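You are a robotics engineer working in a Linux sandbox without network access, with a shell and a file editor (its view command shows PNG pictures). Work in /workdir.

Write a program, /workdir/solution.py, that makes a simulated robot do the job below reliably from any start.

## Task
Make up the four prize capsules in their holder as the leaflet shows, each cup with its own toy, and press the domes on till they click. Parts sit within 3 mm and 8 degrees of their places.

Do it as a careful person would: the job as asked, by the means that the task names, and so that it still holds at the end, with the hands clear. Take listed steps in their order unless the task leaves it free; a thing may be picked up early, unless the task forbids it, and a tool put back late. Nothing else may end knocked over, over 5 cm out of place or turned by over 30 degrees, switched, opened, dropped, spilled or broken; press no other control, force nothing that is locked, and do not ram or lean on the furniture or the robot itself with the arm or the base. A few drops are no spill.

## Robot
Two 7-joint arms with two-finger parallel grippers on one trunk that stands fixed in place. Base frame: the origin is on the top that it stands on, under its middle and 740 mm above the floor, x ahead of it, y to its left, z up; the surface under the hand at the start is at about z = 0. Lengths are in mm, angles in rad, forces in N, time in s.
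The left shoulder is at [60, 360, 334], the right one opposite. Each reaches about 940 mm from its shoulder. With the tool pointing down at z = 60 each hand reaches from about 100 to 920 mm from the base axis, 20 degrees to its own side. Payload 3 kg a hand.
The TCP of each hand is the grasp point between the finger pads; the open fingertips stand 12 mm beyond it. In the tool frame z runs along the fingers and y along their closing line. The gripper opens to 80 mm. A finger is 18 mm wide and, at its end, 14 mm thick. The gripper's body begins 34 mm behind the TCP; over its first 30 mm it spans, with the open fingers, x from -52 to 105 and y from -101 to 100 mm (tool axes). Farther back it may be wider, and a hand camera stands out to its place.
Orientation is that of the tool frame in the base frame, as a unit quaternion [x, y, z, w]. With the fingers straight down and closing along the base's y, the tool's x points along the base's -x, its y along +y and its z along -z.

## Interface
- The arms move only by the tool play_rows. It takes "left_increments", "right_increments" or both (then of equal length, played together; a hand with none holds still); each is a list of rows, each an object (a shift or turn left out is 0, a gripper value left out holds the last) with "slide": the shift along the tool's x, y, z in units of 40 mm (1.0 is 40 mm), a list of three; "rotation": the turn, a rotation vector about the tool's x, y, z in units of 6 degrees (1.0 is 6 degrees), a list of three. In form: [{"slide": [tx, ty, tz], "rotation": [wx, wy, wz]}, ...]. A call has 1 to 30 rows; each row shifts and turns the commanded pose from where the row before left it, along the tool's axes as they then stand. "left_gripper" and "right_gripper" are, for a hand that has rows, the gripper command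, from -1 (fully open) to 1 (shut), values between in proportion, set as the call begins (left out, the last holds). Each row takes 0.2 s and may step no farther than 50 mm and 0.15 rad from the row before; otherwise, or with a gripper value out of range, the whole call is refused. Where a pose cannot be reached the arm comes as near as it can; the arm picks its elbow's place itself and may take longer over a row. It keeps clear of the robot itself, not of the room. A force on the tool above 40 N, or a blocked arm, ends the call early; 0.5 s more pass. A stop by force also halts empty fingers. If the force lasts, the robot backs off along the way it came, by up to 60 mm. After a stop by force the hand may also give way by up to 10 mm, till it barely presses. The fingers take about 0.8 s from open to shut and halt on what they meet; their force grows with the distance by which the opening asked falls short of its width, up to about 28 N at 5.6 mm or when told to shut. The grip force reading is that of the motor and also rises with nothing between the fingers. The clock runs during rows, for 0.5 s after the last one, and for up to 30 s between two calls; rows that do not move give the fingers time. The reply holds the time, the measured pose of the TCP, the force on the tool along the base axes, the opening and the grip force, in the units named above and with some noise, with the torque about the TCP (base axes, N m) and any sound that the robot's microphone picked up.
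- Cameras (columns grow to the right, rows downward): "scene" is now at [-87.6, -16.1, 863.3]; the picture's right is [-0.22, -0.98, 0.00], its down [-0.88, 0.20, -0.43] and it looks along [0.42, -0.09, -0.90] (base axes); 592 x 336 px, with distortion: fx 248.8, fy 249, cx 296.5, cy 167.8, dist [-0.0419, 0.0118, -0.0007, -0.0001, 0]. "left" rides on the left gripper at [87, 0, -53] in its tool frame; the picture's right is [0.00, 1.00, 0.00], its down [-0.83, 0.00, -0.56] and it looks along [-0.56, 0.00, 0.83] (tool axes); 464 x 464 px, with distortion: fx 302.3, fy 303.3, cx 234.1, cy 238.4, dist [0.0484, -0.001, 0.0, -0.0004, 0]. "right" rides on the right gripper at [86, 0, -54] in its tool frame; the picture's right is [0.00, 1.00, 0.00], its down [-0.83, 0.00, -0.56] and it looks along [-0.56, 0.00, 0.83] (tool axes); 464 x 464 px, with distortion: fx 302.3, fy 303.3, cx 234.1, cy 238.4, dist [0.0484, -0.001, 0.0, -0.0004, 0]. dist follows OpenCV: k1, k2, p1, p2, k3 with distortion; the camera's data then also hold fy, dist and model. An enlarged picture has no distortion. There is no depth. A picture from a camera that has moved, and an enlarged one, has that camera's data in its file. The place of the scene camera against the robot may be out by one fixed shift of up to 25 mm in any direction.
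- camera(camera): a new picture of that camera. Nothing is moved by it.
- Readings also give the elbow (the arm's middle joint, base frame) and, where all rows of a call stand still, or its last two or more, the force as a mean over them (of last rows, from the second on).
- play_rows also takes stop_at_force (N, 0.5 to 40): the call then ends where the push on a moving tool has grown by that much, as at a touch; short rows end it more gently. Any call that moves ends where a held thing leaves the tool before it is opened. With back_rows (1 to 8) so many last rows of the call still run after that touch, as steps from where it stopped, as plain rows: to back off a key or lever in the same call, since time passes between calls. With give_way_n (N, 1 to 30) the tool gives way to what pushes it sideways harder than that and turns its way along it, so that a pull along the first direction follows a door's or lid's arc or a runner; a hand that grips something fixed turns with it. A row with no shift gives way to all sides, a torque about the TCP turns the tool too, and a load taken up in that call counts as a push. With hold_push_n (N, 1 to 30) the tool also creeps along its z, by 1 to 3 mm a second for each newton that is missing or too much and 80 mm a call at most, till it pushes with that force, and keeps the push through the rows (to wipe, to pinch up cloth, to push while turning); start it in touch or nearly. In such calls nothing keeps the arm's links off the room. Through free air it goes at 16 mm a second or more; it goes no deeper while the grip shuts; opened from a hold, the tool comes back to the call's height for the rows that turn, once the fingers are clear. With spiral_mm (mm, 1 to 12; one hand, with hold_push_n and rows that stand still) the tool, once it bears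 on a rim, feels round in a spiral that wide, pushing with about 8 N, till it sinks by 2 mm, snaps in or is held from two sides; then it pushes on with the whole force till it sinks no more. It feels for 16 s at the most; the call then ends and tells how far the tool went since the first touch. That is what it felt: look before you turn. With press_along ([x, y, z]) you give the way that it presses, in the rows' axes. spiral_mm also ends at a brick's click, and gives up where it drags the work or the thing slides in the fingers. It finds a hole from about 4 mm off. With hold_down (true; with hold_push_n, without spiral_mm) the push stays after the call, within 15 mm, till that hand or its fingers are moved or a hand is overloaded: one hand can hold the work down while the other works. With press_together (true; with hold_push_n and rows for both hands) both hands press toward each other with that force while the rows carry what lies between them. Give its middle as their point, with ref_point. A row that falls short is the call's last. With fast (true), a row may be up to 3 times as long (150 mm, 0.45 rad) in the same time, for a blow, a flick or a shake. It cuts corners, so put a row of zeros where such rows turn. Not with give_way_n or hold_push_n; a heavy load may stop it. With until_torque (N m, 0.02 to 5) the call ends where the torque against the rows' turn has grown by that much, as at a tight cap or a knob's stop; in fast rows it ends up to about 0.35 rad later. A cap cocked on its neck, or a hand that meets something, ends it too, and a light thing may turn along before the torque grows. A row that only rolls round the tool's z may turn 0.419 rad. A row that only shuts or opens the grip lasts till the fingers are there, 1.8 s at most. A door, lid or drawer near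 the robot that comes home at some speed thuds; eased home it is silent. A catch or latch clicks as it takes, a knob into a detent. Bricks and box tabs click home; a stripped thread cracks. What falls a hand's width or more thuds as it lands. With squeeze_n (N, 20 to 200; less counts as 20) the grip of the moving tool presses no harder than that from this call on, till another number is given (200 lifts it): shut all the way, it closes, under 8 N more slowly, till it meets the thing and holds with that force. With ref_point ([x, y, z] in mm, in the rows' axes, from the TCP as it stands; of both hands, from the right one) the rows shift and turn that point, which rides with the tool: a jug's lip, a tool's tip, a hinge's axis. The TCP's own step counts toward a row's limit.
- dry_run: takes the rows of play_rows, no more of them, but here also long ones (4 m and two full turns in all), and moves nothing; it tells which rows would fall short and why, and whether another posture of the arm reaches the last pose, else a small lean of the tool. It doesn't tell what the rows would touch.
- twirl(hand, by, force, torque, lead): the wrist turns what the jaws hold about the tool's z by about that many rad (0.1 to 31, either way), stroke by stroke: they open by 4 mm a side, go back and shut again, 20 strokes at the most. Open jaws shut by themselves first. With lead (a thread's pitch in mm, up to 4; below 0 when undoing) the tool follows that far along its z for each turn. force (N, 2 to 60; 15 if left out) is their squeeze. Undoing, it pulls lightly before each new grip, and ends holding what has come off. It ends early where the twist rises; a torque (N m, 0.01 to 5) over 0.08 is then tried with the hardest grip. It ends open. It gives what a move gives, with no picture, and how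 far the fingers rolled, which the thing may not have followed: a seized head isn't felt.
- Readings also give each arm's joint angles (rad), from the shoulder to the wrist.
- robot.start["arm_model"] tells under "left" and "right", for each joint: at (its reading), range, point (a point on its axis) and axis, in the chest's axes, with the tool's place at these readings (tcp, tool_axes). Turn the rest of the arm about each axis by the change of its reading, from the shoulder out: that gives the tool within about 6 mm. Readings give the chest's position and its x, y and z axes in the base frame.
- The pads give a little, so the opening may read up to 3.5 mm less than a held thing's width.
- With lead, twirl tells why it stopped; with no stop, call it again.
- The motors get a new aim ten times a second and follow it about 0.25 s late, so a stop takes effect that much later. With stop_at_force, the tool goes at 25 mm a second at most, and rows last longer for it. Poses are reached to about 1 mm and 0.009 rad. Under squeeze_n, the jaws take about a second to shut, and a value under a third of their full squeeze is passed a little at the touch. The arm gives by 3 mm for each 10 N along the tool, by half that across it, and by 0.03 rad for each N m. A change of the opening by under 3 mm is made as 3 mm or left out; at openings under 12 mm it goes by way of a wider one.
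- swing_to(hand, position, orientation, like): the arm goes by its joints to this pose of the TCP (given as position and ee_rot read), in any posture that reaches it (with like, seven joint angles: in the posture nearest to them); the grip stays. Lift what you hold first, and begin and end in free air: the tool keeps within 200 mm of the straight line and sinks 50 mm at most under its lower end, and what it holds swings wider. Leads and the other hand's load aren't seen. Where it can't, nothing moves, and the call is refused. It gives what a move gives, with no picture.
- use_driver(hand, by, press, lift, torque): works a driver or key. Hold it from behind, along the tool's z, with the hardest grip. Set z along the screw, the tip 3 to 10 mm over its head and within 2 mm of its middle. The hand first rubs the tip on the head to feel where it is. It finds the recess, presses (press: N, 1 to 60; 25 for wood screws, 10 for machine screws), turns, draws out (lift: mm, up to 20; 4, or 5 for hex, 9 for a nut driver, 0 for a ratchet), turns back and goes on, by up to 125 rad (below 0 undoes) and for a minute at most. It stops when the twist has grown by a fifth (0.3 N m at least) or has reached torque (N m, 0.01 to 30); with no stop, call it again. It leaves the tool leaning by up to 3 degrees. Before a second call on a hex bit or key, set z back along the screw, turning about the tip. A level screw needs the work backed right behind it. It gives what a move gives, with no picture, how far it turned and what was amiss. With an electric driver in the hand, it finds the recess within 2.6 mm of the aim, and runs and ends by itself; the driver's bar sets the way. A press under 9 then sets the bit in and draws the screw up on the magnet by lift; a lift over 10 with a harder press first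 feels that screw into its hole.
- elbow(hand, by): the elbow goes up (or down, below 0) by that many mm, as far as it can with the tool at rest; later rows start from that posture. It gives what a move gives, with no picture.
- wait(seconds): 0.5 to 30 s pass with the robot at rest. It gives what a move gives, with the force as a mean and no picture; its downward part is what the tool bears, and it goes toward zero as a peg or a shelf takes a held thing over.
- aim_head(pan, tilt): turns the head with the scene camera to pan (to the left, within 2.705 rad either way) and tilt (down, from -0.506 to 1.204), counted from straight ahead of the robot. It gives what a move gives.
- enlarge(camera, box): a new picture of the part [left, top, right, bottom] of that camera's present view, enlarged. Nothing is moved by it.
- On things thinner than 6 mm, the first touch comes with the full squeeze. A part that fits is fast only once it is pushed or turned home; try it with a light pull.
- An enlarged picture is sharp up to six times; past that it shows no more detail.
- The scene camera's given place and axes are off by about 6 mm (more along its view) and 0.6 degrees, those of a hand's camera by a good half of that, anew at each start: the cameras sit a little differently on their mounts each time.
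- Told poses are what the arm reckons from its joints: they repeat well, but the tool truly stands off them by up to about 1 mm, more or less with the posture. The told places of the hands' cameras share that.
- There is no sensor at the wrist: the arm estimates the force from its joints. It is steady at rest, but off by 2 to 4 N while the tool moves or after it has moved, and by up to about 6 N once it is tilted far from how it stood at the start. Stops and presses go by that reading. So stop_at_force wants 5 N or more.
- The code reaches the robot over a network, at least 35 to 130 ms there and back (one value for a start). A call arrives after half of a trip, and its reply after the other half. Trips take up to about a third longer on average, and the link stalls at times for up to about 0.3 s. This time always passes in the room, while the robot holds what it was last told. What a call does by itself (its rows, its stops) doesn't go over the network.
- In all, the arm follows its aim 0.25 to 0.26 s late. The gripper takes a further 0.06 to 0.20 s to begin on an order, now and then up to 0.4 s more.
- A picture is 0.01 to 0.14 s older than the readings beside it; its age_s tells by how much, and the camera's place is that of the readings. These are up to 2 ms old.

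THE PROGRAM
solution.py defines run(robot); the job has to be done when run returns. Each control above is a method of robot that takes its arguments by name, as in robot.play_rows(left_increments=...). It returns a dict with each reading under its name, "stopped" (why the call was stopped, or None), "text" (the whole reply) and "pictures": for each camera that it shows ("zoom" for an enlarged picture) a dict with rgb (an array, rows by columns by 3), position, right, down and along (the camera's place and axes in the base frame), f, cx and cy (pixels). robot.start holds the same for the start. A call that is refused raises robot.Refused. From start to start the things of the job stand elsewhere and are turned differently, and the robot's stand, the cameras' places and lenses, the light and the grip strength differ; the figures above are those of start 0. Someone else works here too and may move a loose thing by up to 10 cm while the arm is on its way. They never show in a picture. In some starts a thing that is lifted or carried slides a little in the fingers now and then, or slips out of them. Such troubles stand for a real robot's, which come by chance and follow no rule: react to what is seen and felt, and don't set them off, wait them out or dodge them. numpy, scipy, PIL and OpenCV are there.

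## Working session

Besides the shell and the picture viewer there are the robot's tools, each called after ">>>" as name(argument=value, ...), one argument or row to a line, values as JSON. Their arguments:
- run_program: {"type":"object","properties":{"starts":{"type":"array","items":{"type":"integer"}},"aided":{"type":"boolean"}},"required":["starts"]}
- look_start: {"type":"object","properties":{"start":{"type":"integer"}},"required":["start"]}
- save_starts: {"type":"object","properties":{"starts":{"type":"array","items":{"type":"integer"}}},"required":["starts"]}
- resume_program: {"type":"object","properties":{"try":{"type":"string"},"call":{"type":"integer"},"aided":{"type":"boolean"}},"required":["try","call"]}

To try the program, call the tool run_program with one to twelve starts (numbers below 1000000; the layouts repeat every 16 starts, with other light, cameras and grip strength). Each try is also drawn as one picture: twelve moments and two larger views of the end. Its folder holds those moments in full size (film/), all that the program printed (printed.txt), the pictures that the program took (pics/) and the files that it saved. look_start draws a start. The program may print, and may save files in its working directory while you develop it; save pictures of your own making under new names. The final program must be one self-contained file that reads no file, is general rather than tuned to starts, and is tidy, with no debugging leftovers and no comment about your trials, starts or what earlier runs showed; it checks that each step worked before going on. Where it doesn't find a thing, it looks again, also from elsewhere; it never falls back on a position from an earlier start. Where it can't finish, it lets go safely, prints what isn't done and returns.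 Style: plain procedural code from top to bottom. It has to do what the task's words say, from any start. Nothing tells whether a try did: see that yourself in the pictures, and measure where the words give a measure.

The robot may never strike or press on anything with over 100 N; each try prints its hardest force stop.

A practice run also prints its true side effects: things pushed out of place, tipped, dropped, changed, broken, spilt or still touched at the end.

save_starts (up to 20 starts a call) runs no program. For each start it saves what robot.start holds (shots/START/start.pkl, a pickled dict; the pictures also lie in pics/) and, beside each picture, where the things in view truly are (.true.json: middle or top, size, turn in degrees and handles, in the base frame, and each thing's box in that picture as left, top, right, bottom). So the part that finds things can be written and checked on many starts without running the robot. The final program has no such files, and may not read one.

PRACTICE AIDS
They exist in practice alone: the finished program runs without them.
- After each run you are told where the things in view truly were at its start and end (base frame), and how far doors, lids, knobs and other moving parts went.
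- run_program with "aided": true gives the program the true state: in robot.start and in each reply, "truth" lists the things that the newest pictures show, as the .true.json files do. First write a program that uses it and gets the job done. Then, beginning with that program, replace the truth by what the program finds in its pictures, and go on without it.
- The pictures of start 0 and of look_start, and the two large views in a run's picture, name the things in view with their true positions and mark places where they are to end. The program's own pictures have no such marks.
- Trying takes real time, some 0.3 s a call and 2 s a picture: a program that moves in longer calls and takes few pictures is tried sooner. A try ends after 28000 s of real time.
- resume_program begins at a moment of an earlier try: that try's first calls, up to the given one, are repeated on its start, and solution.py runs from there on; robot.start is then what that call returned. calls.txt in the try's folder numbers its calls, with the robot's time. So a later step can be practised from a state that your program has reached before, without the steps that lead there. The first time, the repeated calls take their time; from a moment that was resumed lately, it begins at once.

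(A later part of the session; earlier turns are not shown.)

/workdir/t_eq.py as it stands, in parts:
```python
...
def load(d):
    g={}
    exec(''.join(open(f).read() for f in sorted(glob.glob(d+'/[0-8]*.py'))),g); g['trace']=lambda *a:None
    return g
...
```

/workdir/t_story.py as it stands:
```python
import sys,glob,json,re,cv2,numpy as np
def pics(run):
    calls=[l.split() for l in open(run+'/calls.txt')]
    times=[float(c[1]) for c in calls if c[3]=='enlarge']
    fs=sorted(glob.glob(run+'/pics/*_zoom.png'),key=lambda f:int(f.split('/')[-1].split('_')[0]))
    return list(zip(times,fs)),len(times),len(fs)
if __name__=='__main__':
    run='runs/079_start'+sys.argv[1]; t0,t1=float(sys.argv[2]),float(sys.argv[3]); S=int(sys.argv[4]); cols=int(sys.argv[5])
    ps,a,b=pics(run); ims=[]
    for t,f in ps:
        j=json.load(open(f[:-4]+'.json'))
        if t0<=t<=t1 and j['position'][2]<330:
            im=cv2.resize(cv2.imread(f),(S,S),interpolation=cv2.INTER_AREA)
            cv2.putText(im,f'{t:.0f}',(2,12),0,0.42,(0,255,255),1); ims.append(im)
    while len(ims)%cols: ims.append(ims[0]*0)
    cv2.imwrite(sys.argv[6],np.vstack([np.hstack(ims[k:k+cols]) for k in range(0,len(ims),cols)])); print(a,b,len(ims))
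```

View /workdir/m1028_end.png

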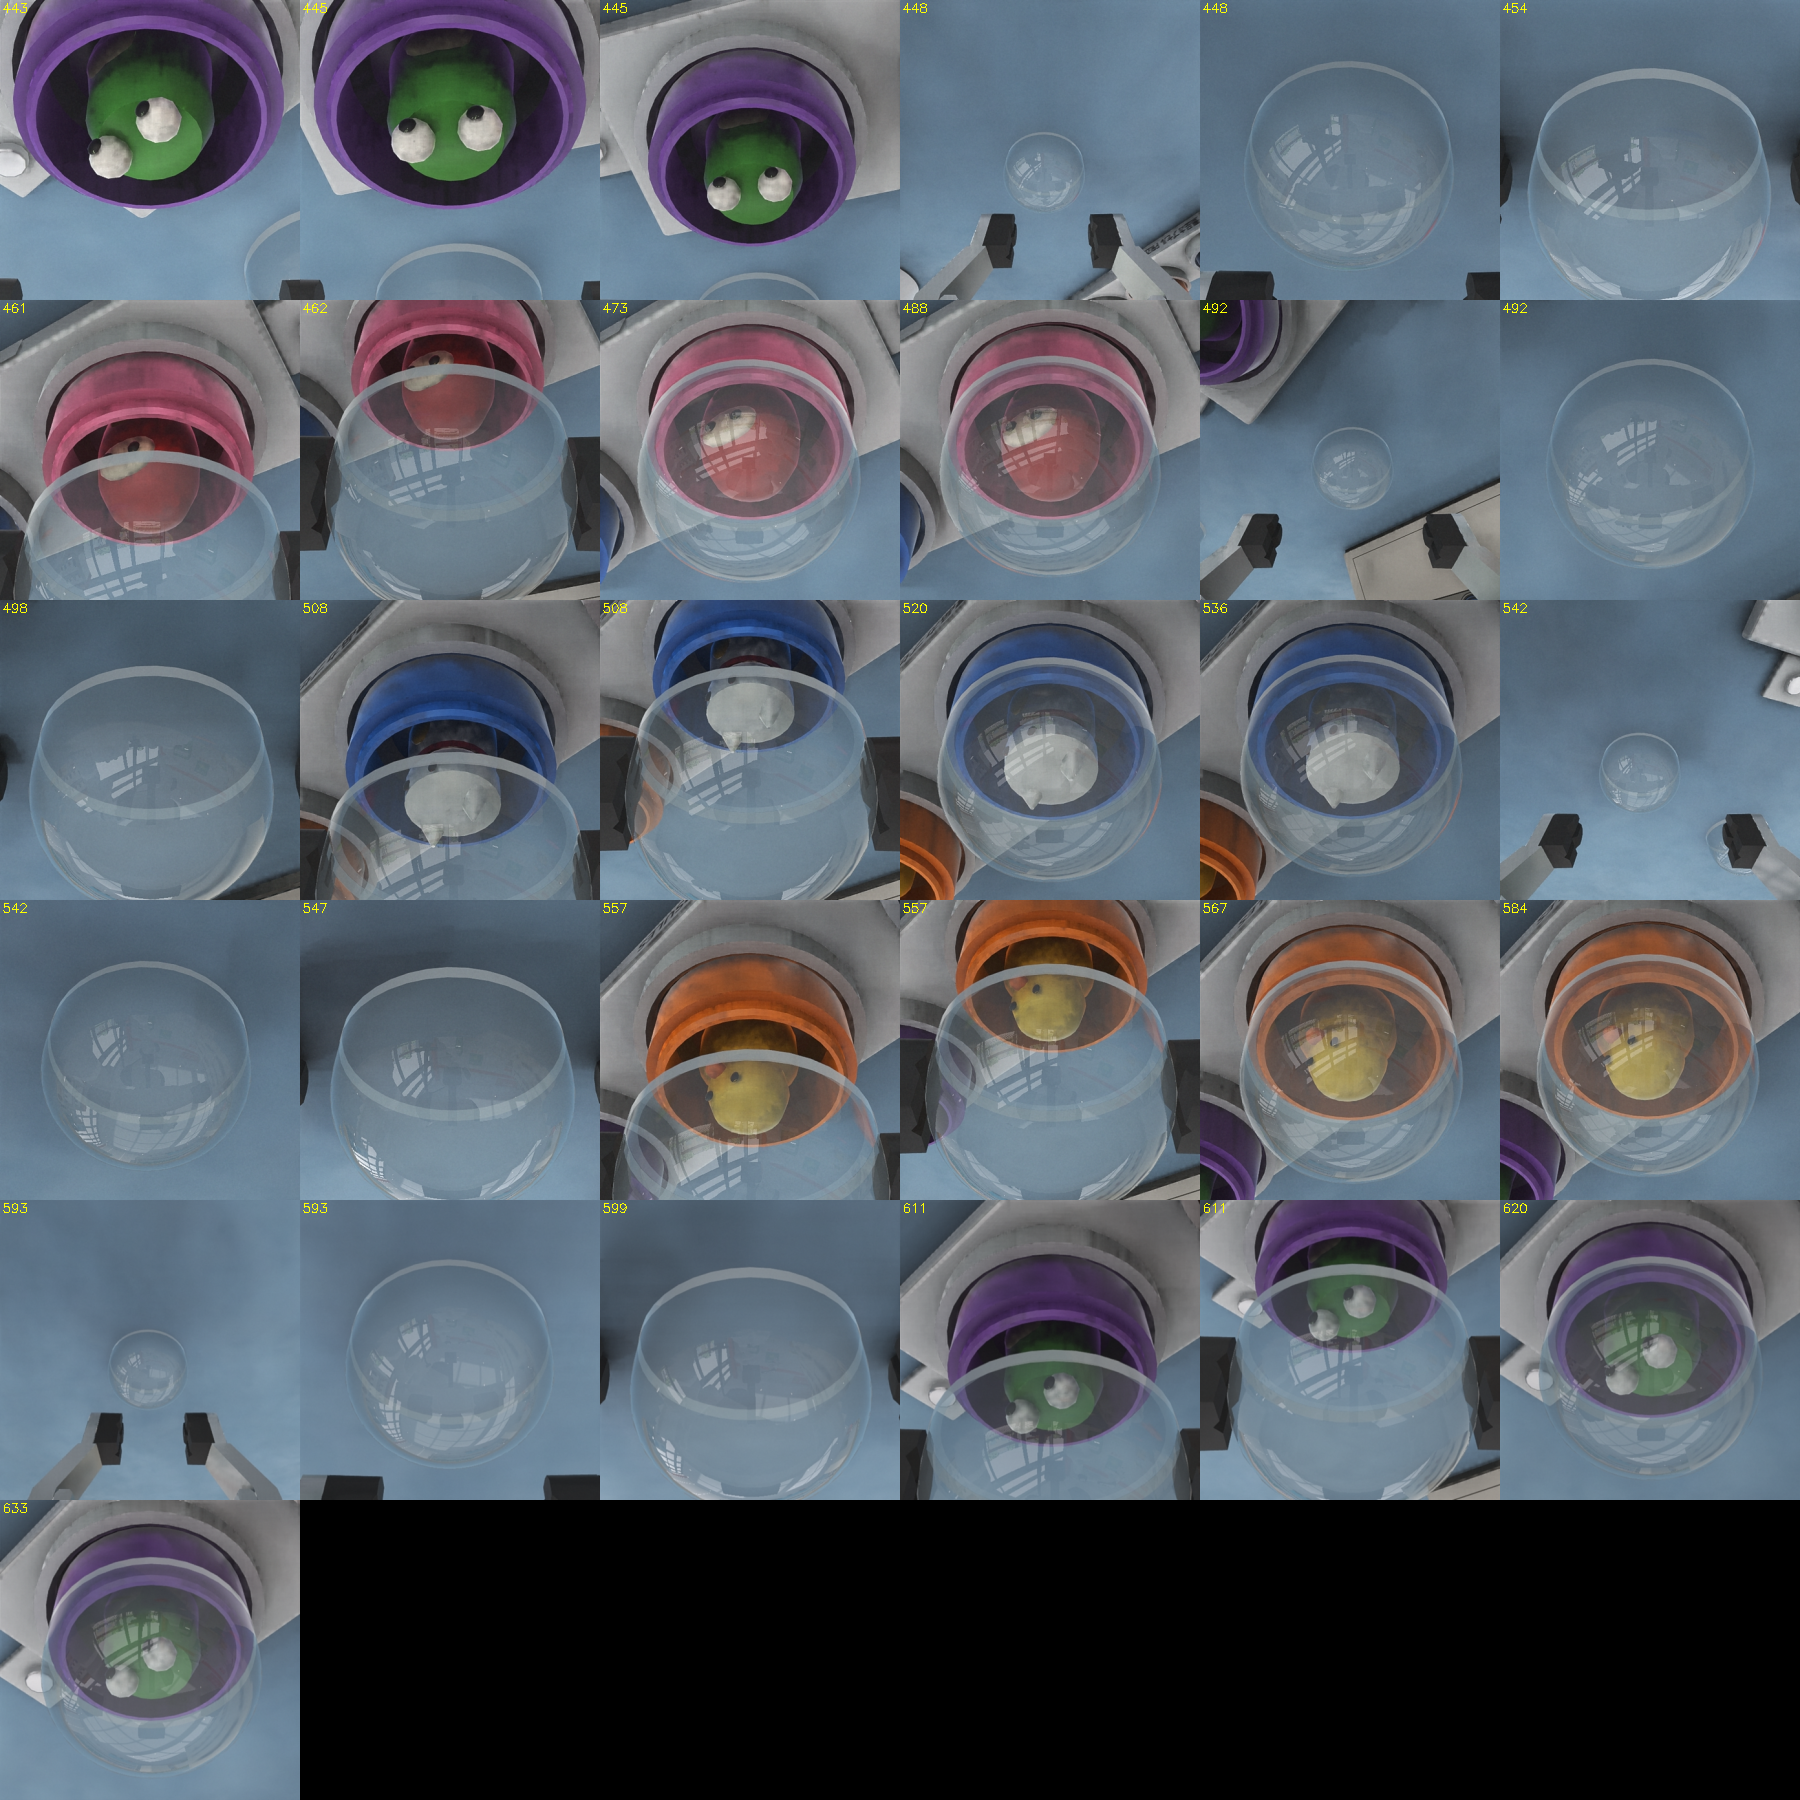

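View /workdir/m1028_mid.png

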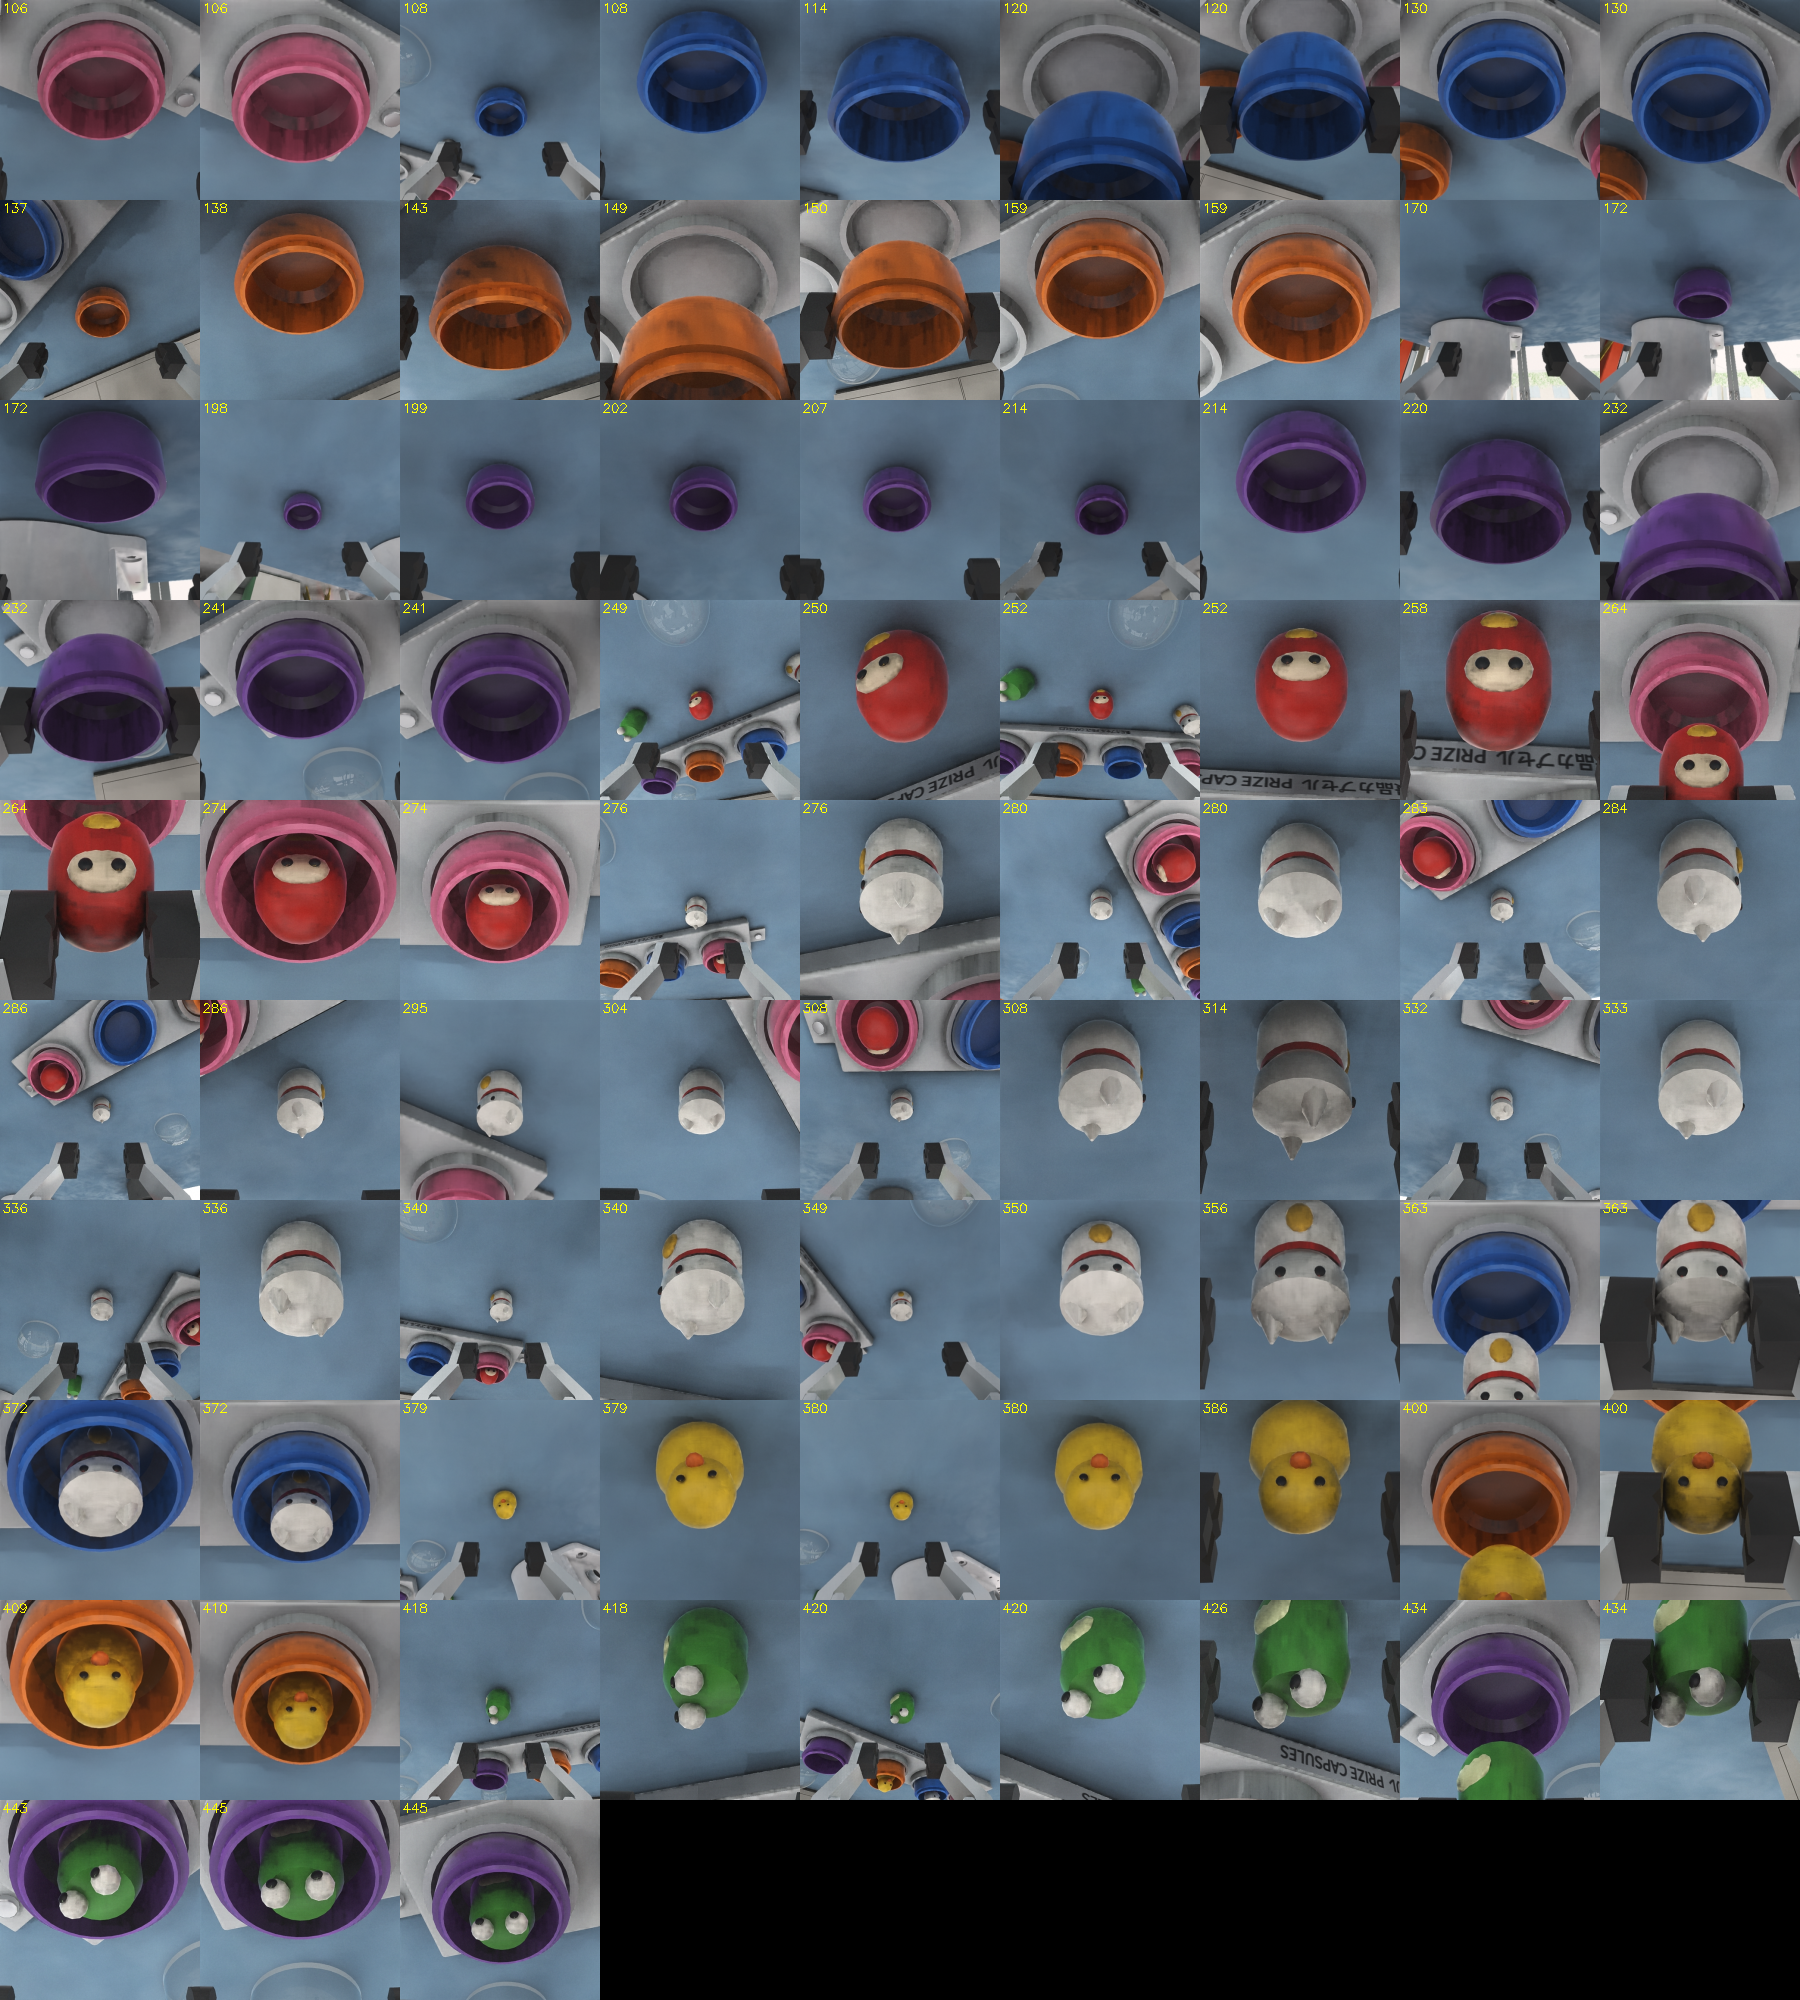

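```bash
cd /workdir && python3 t_story.py 1020 60 190 200 9 m1020_a.png && python3 t_story.py 1020 545 660 225 8 m1020_b.png && python3 t_story.py 1021 95 215 200 9 m1021_a.png; grep -n "def survey" -A48 solution.py
```

```text
152 152 27
152 152 16
135 135 27
1035:def survey():
1036-    """Find the holder and read the leaflet. Gives the views that showed them."""
1037-    for camera in lookouts():
1038-        views = table_views(camera)
1039-        holder = find_holder(views, (340, 0), (180, 540))
1040-        leaflet = holder is not None and find_leaflet(views, holder)
1041-        plan = leaflet and read_leaflet(camera, leaflet)
1042-        if plan:
1043-            capsules = [[new_part(name, seat=seat) for name in (*pair, "dome")] for seat, pair in enumerate(zip(*plan))]
1044-            world.update(holder=holder, leaflet=leaflet, capsules=capsules)
1045-            return views
1046-    raise Stuck("the holder and its leaflet can't be made out")
1047-
1048-
1049-def calibrate(hand):
1050-    """Correct the hand's camera by views of the empty holder from three sides. Gives the holder."""
1051-    holder = world["holder"]
1052-    ways = ways_to(hand, holder[:2], 100, 220, holder[2] + np.radians([0, -70, 70]), 80, [])
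1053-    families = [[way for way in ways if np.allclose(way["posture"][:6], first["posture"][:6])] for first in ways]
1054-    for family in sorted(families, key=lambda family: sum(way["cost"] - 20 for way in family))[:6]:
1055-        way = min(family, key=lambda way: abs(way["yaw"] - holder[2]))
1056-        found = find_holder([look(hand)], holder[:2], (90, 220)) if take_way(way) else None
1057-        if found is None or not move(hand, at(found, 100)):
1058-            continue
1059-        views = []
1060-        for way in sorted(family, key=lambda way: way["yaw"]):
1061-            if swing(hand, rolled_to(hand, [joints(hand)], way["yaw"])[0], at(found, 100), pointing_down(way["yaw"])):
1062-                views.append(look(hand))
1063-        if len(views) > 1:
1064-            found = fit_camera(hand, views, found, np.array([4, 4, 7, 0.006, 0.006, 0.006, 10, 10, 0.05]))
1065-            if found is not None:
1066-                return found
1067-            del world[hand + " fix"]
1068-    raise Stuck(f"the {hand} hand's camera can't make out the holder")
1069-
1070-
1071-def settle_cameras(views):
1072-    """Calibrate the hands' cameras, and bring the survey's views in line with theirs."""
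1073-    surveyed = world["holder"]
1074-    for hand in sorted(HANDS, key=lambda hand: -apart(shoulder(hand), surveyed)):
1075-        holder = calibrate(hand)
1076-        if "head view" in now:
1077-            world["scene fix"] = np.append(at(holder - surveyed, 0) @ views[0]["told"][1], np.zeros(3))
1078-            fit_camera("scene", views[1:], holder, np.array([20, 20, 20, 1e-4, 1e-4, 1e-4, 0.01, 0.01, 0.02]))
1079-        world.update(holder=holder, leaflet=find_leaflet(views, holder) or world["leaflet"])
1080-
1081-
1082-def viewing_ways(spot, back, height):
1083-    """Ways for a hand to look at `spot` from any side, standing so far back and so high."""
```

View /workdir/m1020_a.png

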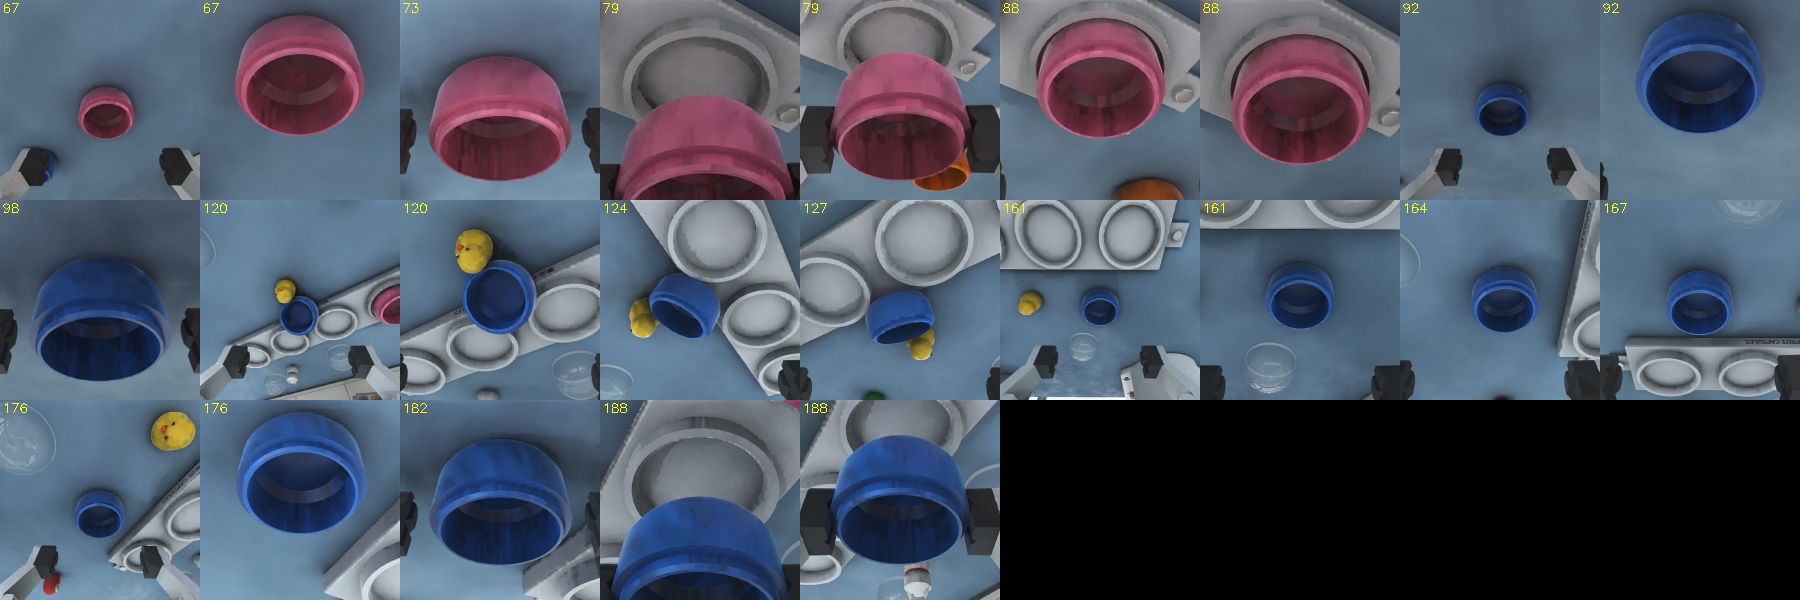

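View /workdir/m1020_b.png

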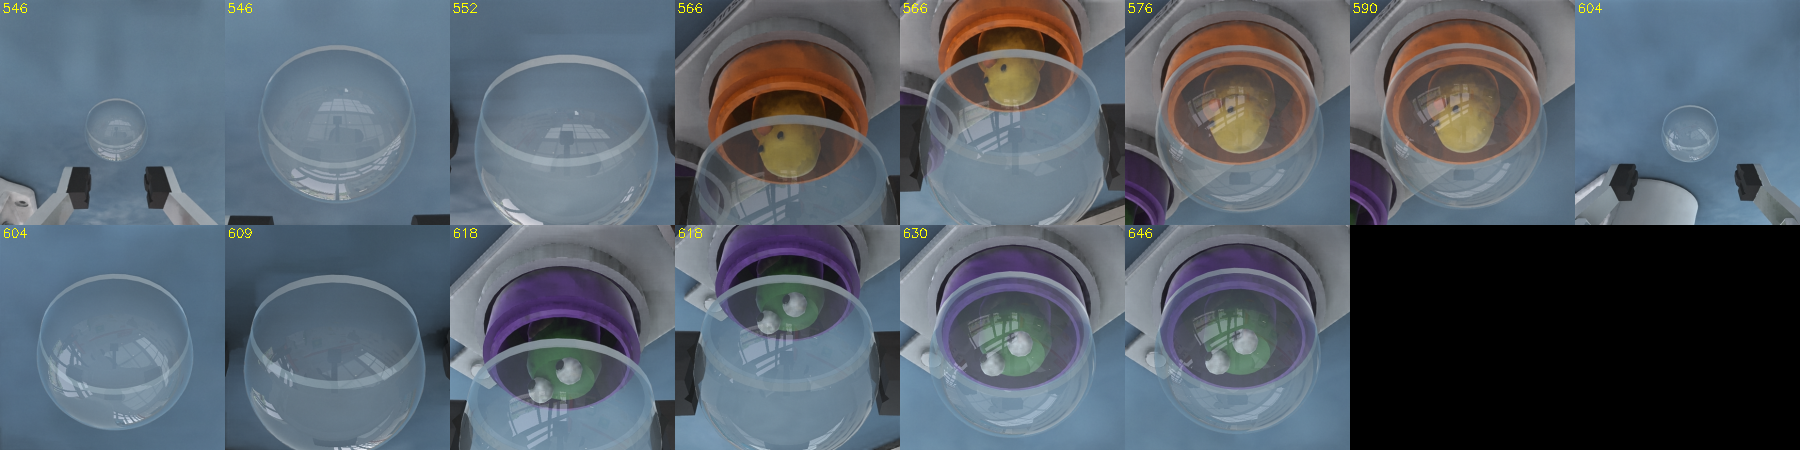

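View /workdir/m1021_a.png

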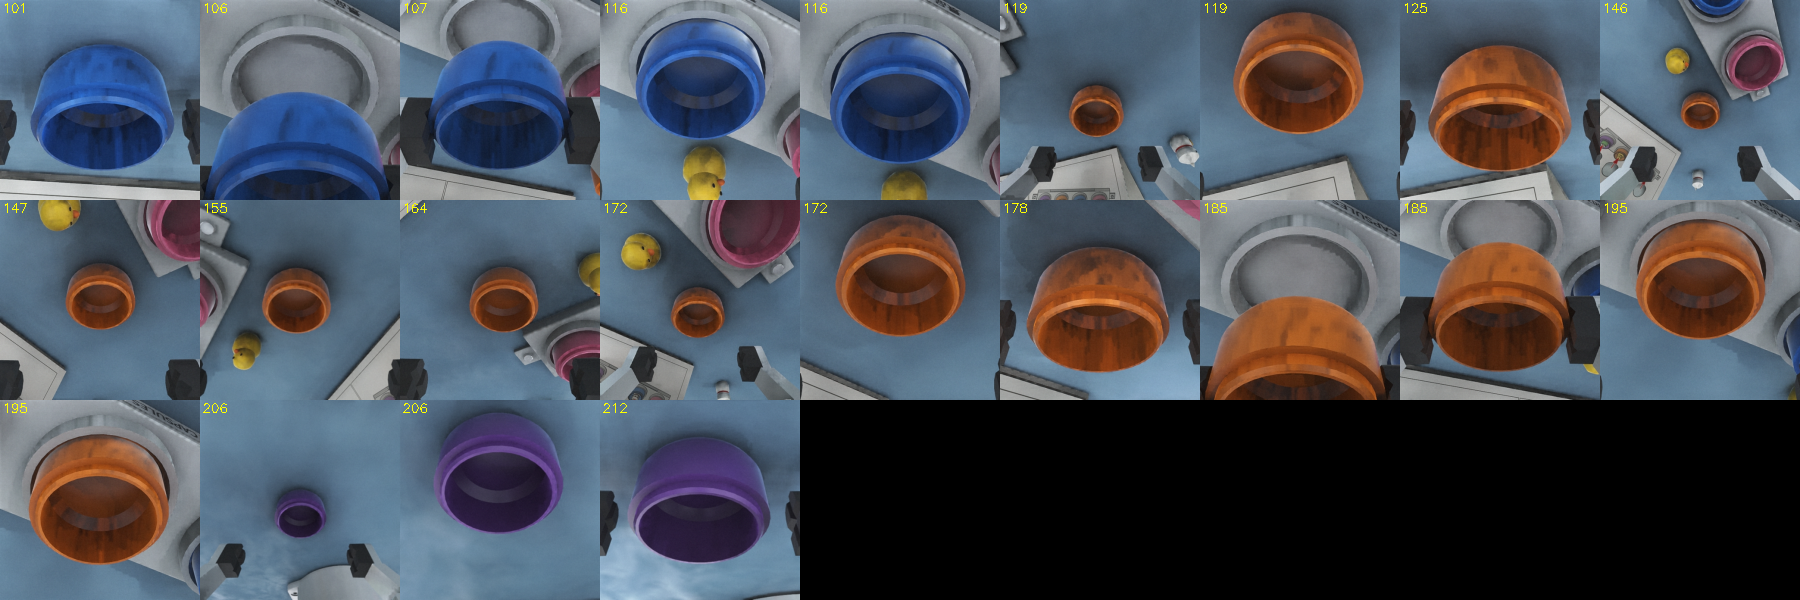

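```bash
cd /workdir && python3 - <<'E'
import json,cv2,numpy as np
from t_story import pics
rows=[]
for s in [1018,1019,1020,1021,1022,1023,1024,1025,1026,1027,1028,1030]:
    run=f'runs/079_start{s}'
    ps,a,b=pics(run)
    low=[(t,f) for t,f in ps if json.load(open(f[:-4]+'.json'))['position'][2]<100]
    print(s,len(low),[round(t) for t,f in low])
    ims=[]
    for t,f in low[:18]:
        im=cv2.resize(cv2.imread(f),(105,105),interpolation=cv2.INTER_AREA); cv2.putText(im,f'{s%100}:{t:.0f}',(2,12),0,0.4,(0,255,255),1); ims.append(im)
    while len(ims)<18: ims.append(ims[0]*0)
    rows.append(np.hstack(ims))
cv2.imwrite('grips079.png',np.vstack(rows))
E
for s in 1018 1019 1020 1021 1022 1023 1024 1025 1026 1027 1028 1030; do wc -c runs/079_start$s/printed.txt; done; grep -n "def make_up_capsules" -B75 -A40 solution.py
```

```text
1018 12 [72, 106, 138, 169, 198, 225, 251, 287, 311, 358, 406, 458]
1019 12 [70, 93, 134, 167, 195, 222, 256, 283, 330, 379, 434, 480]
1020 13 [73, 98, 182, 207, 233, 270, 310, 347, 373, 445, 496, 552, 609]
1021 13 [73, 101, 125, 178, 212, 253, 300, 332, 369, 397, 447, 500, 556]
1022 14 [68, 100, 122, 123, 158, 188, 226, 273, 302, 331, 360, 408, 456, 510]
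1023 14 [74, 102, 129, 152, 152, 186, 213, 272, 298, 332, 385, 439, 494, 545]
1024 14 [76, 102, 132, 164, 203, 246, 285, 317, 348, 398, 458, 510, 510, 553]
1025 14 [69, 96, 126, 151, 184, 215, 253, 286, 334, 334, 372, 416, 466, 510]
1026 12 [74, 103, 136, 161, 189, 233, 278, 316, 345, 390, 445, 496]
1027 14 [73, 106, 133, 166, 206, 242, 280, 349, 414, 461, 517, 558, 558, 602]
1028 16 [89, 114, 143, 170, 172, 172, 220, 258, 314, 356, 386, 426, 454, 498, 547, 599]
1030 12 [63, 99, 122, 147, 199, 240, 274, 308, 342, 398, 451, 495]
0 runs/079_start1018/printed.txt
0 runs/079_start1019/printed.txt
0 runs/079_start1020/printed.txt
0 runs/079_start1021/printed.txt
0 runs/079_start1022/printed.txt
0 runs/079_start1023/printed.txt
0 runs/079_start1024/printed.txt
0 runs/079_start1025/printed.txt
0 runs/079_start1026/printed.txt
0 runs/079_start1027/printed.txt
0 runs/079_start1028/printed.txt
0 runs/079_start1030/printed.txt
1679-    """Look for a part that got away at `spot`. If that is by the holder, a dome may have stayed on it,
1680-    and the toys in the open capsules have to be measured again."""
1681-    part.update(foot=None, face=None)
1682-    look_over_table()
1683-    if over_holder(spot, 50):
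1684-        for _ in range(3):
1685-            if part["name"] != "dome" or not lift_off_holder(spot):
1686-                break
1687-        world["done"] = [1 if done == 2 else done for done in world["done"]]
1688-
1689-
1690-def try_to_put_in(part):
1691-    """One go at a part. Tells whether it sits right now. Its place is cleared if it has to be found anew.
1692-
1693-    After a mishap, it isn't taken for granted that the part stands upright.
1694-    """
1695-    name = part["name"]
1696-    if part["foot"] is None and not locate(part):
1697-        return False
1698-    wary = part["goes"] > 2 or part["failed"] or over_holder(part["foot"], part["size"].radius - 5)
1699-    plan = None if wary and set_upright(part) else come_over(part)
1700-    if not plan:
1701-        part["foot"] = None
1702-        return False
1703-    pick, drops = plan
1704-    hand = pick["hand"]
1705-    if name != "dome" and apart(part["foot"], seat_foot(part)) < 15:
1706-        forget(part["foot"])
1707-        middle = place_for(hand, part)
1708-        if sits_right(part, middle):
1709-            return True
1710-        part["corrections"] += 1
1711-        if name in TOYS:
1712-            set_right(hand, part, middle)
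1713-            return False
1714-    hold = take_up(part, pick)
1715-    if not hold:
1716-        look_over_table()
1717-        if len(part["failed"]) > 1 and part["foot"][2] < 6:
1718-            part["foot"] = None
1719-        return False
1720-    if not carry(hand, part, drops):
1721-        part["failed"].append(pick["yaw"])
1722-        spot = position(hand)
1723-        put_aside(hand, part, 0)
1724-        start_over(part, spot)
1725-        return False
1726-    set_down(hand, part, hold)
1727-    if name != "dome":
1728-        return measure(hand, part, 9) and sits_right(part, place_for(hand, part))
1729-    if press_home(hand, part):
1730-        return True
1731-    start_over(part, seat_foot(part))
1732-    return False
1733-
1734-
1735-def empty_hands():
1736-    """Lower whatever a hand still holds till it touches, and let it go."""
1737-    for hand in HANDS:
1738-        if now[hand]["load"]:
1739-            move(hand, at(position(hand), now[hand]["load"]), pace=5, stop_at_force=8)
1740-            set_fingers(hand, 70)
1741-            now[hand]["load"] = 0.0
1742-            rise(hand, 130)
1743-
1744-
1745-def next_part():
1746-    """The part that is due: all cups, then all toys, then all domes. One that got stuck comes after the others."""
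1747-    def order(part):
1748-        return len(part["hitches"]) // 2, world["done"][part["seat"]], len(part["hitches"])
1749-
1750-    due = [parts[done] for parts, done in zip(world["capsules"], world["done"]) if done < 3]
1751-    return min((part for part in due if len(part["hitches"]) < 3), key=order, default=None)
1752-
1753-
1754:def make_up_capsules():
1755-    while part := next_part():
1756-        part["goes"] += 1
1757-        try:
1758-            if try_to_put_in(part):
1759-                world["done"][part["seat"]] += 1
1760-            elif part["goes"] >= 16:
1761-                raise Stuck("it doesn't get into its place")
1762-        except (Stuck, now["robot"].Refused) as reason:
1763-            part.update(goes=0, visited=[], hitches=part["hitches"] + [str(reason)])
1764-            empty_hands()
1765-    for seat, (parts, done) in enumerate(zip(world["capsules"], world["done"])):
1766-        if done < 3:
1767-            print(f"Not done in capsule {seat + 1} from the left: {', '.join(part['name'] for part in parts[done:])}.",
1768-                  f"The {parts[done]['name']}: {parts[done]['hitches'][-1]}.")
1769-
1770-
1771-def run(robot):
1772-    now.update(robot.start, robot=robot, clicks=0)
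1773-    world.update(loose=[], done=[0] * 4, tops=[BANDS["seat"][1]] * 4, span=(-400, 400))
1774-    read_arm_models(robot.start)
1775-    for hand in HANDS:
1776-        take_aim_from_readings(hand)
1777-        note_mount(hand, robot.start["pictures"][hand])
1778-        rise(hand, 390)
1779-    try:
1780-        clear_the_view()
1781-        settle_cameras(survey())
1782-        look_over_table()
1783-        make_up_capsules()
1784-    except (Stuck, robot.Refused) as reason:
1785-        print(f"Nothing is done: {reason}.")
1786-    clear_the_view()
```

View /workdir/grips079.png

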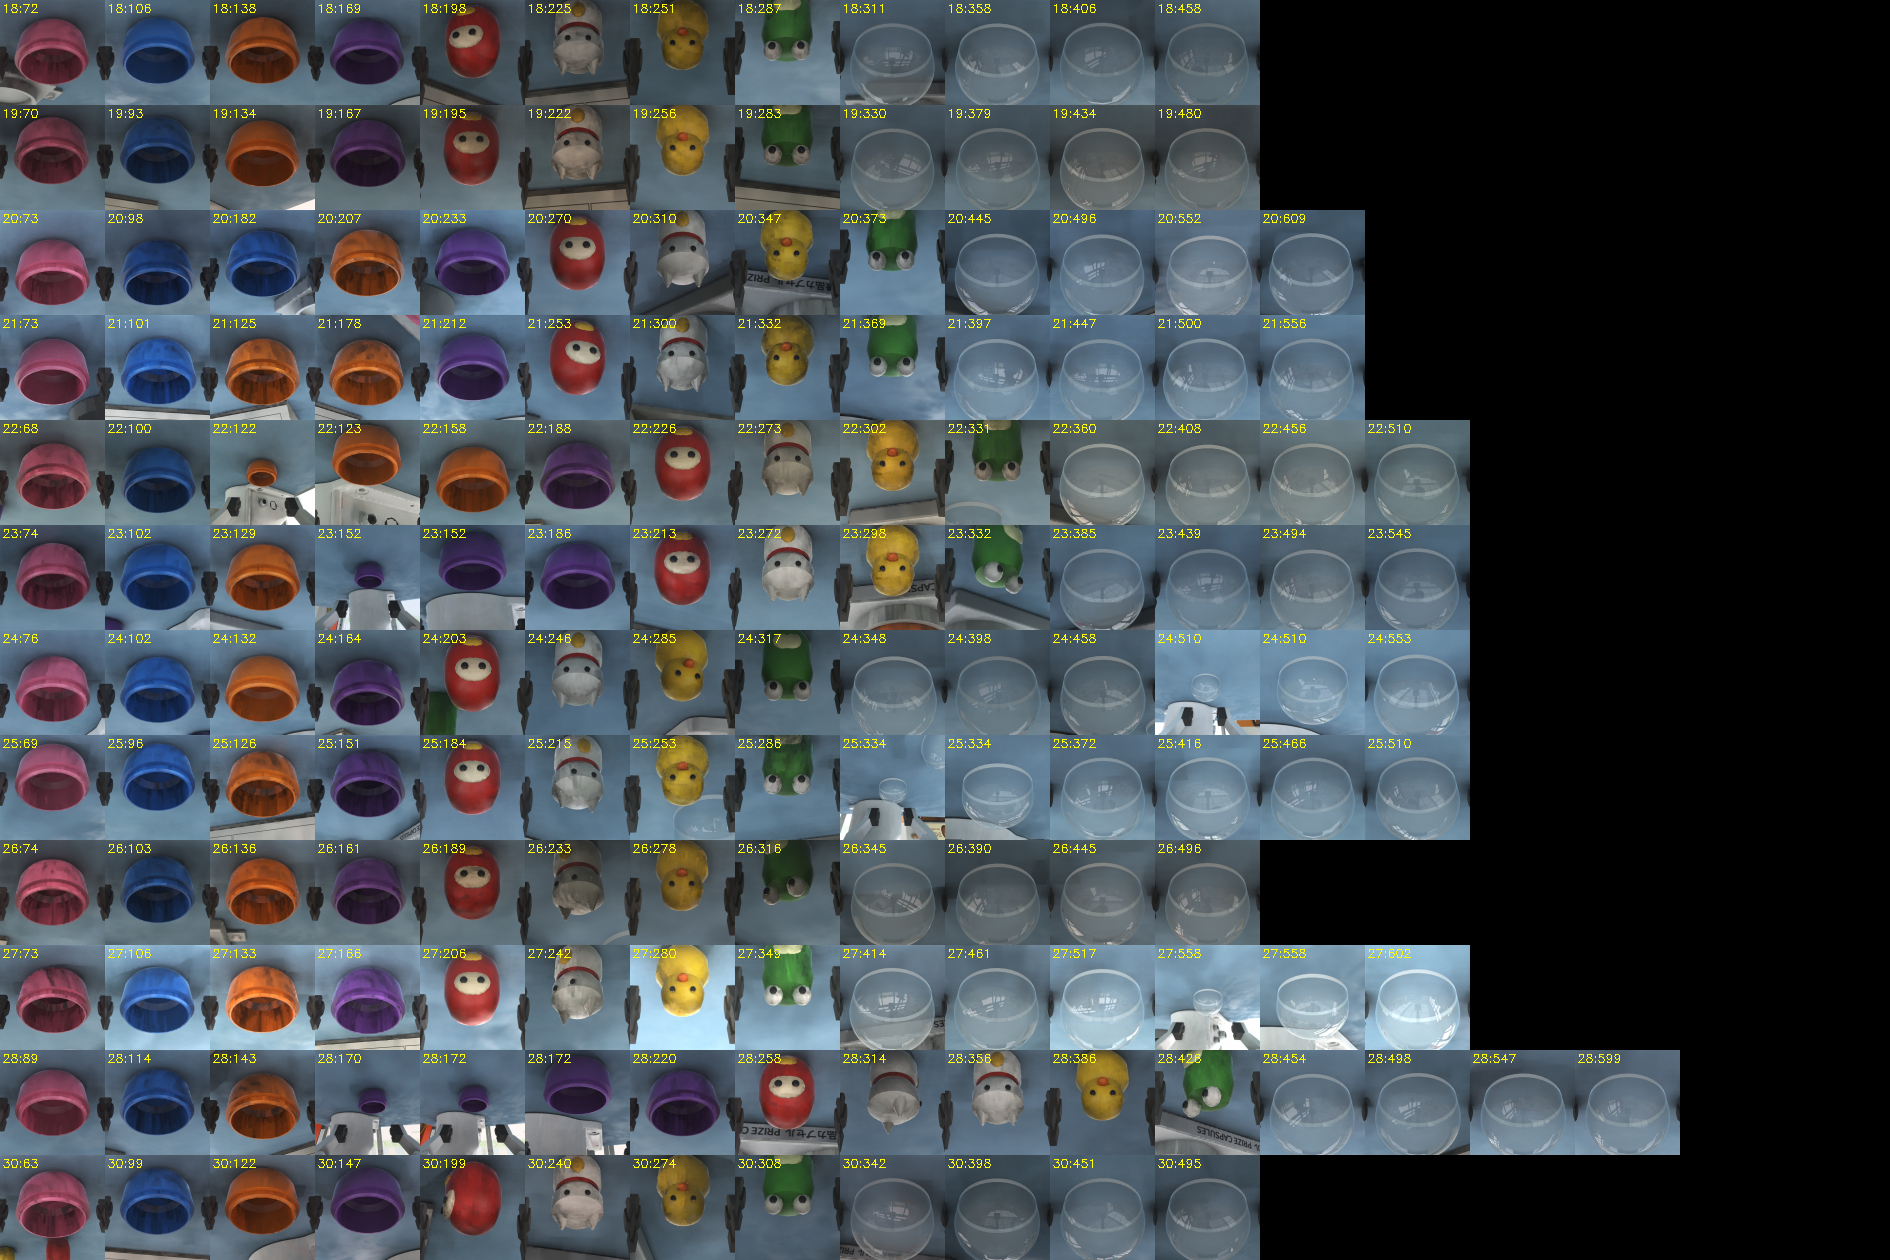

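```bash
cd /workdir && awk '$2>=124 && $2<=141' runs/079_start1021/calls.txt; grep -n "^def carry" -A32 final_079.py; cmp solution.py final_079.py && cat > solution.py <<'E'
def run(robot):
    readings = robot.wait(seconds=0.5)
    hand = min(("left", "right"), key=lambda h: readings[h + "_position"][2])
    robot.play_rows(**{hand + "_increments": [{"slide": [0, 0, -0.5]}] * 11})
    for thing in robot.camera(camera=hand).get("truth", []):
        print(thing)
E
```

```text
93 124.7 s play_rows
94 124.7 s enlarge
95 127.7 s play_rows
96 129.3 s play_rows
97 131.1 s swing_to
98 133.3 s play_rows
99 135.5 s play_rows
100 137.6 s swing_to
101 139.3 s swing_to
102 139.4 s enlarge
103 139.5 s enlarge
104 139.6 s enlarge
105 139.7 s enlarge
106 139.8 s enlarge
107 139.9 s enlarge
108 140.0 s enlarge
1178:def carry_plans(part, tried):
1179-    """Plans, best first: a way to the part, not near a yaw in `tried`, and the ways on to its seat.
1180-
1181-    A toy's two yaws differ by the turn that it needs, and best show its face to the camera.
1182-    """
1183-    size, foot, seat, front = part["size"], part["foot"], seat_foot(part), world["holder"][2]
1184-    onward = front if part["face"] is None else part["face"] + np.pi
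1185-    plans = []
1186-    for hand in HANDS:
1187-        picks = ways_to(hand, foot[:2], foot[2] + size.grip, hover_height(part), onward + TURNS, size.width + 20,
1188-                        posts_around(foot))
1189-        drops = ways_to(hand, seat[:2], seat[2] + size.grip, max(*world["tops"], 36) + size.grip + 10, front + TURNS,
1190-                        size.width + 10, posts_around(seat))
1191-        for pick in picks:
1192-            aside = abs(wrap(pick["yaw"] - onward))
1193-            fitting = [drop for drop in drops if part["face"] is None
1194-                       or abs(wrap(pick["yaw"] - onward - drop["yaw"] + front)) < 0.01]
1195-            if fitting and all(abs(wrap(pick["yaw"] - yaw)) > 1.5 for yaw in tried):
1196-                changes = np.abs([drop["posture"] - pick["posture"] for drop in fitting])
1197-                costs = (np.array([drop["cost"] + 0.3 * abs(wrap(drop["yaw"] - front)) + 3 * failures(part, drop["yaw"])
1198-                                   for drop in fitting]) + 0.25 * changes.max(1) + 0.4 * changes[:, 4])
1199-                cost = (pick["cost"] + costs.min() + 0.25 * np.abs(pick["posture"] - joints(hand)).max()
1200-                        + 0.5 * (position(other(hand))[2] < 300) + 3 * failures(part, pick["yaw"])
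1201-                        + (part["face"] is not None) * (0.8 * min(aside, 1) + 2.5 * (aside > 0.9)))
1202-                plans.append((cost, pick, [fitting[index] for index in costs.argsort()]))
1203-    return [plan[1:] for plan in sorted(plans, key=lambda plan: plan[0])]
1204-
1205-
1206-def ways_in_stance(part, yaws, lean, short):
1207-    """Both hands' ways to the part at these yaws, leaning so much and with the TCP so far short of its axis."""
1208-    point, gap, posts = grip_point(part, yaws[0], lean, short), part["size"].width + 20, posts_around(part["foot"])
1209-    return [dict(way, short=short) for hand in HANDS
1210-            for way in ways_to(hand, point[:2], point[2], hover_height(part), np.array(yaws), gap, posts, lean)]
--
1518:def carry(hand, part, drops):
1519-    """Bring the held part over its seat. Tells whether it got there in the hand."""
1520-    return any(holds(hand, part) and take_way(drop) for drop in drops[:15:3]) and holds(hand, part)
1521-
1522-
1523-def place_for(hand, part):
1524-    """Where the hand's camera shows that the part's foot belongs: a cup in its seat's ring, a dome on
1525-    its cup, and a toy midway between the middles of both."""
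1526-    kind, goal = kind_of(part["name"]), seat_foot(part)
1527-    view, shifts = look(hand, at(goal, 25), 80), []
1528-    for band in {"cup": ["seat"], "dome": ["cup"]}.get(kind, ["seat", "cup"]):
1529-        foot = at(goal, FLOOR if band == "cup" else 0)
1530-        found, _, share = measure_band(view, band, foot, 4, height=3 * (kind == "dome"))
1531-        if share > 0.25:
1532-            shifts.append(found - foot)
1533-    return goal + np.mean(shifts, 0) if shifts else goal
1534-
1535-
1536-def measure_held(hand, part, hold):
1537-    """The part's hold as the hand's camera shows it now. A toy may have turned, a cup or dome slid down."""
1538-    kind = kind_of(part["name"])
1539-    follow(hand, part, hold)
1540-    if kind in TOYS:
1541-        measure(hand, part, 5)
1542-    else:
1543-        view = look(hand, part["foot"] + BANDS[kind][1] * UP, 70)
1544-        squash = 0.73 if kind == "cup" else max(0, 51 - now[hand + "_finger_gap"]) / 2
1545-        found, _, share = max((fit_band([view], kind, part["foot"] - slid * UP, (0.05, 2, 0), squash=squash)
1546-                               for slid in np.arange(0, 10, 1.5)), key=lambda fit: fit[2])
1547-        if kind == "dome":
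1548-            found = fit_band([view], kind, found, (0.5, 0.5, 0), squash=squash)[0]
1549-        if share > 0.25:
1550-            part["foot"] = found
```

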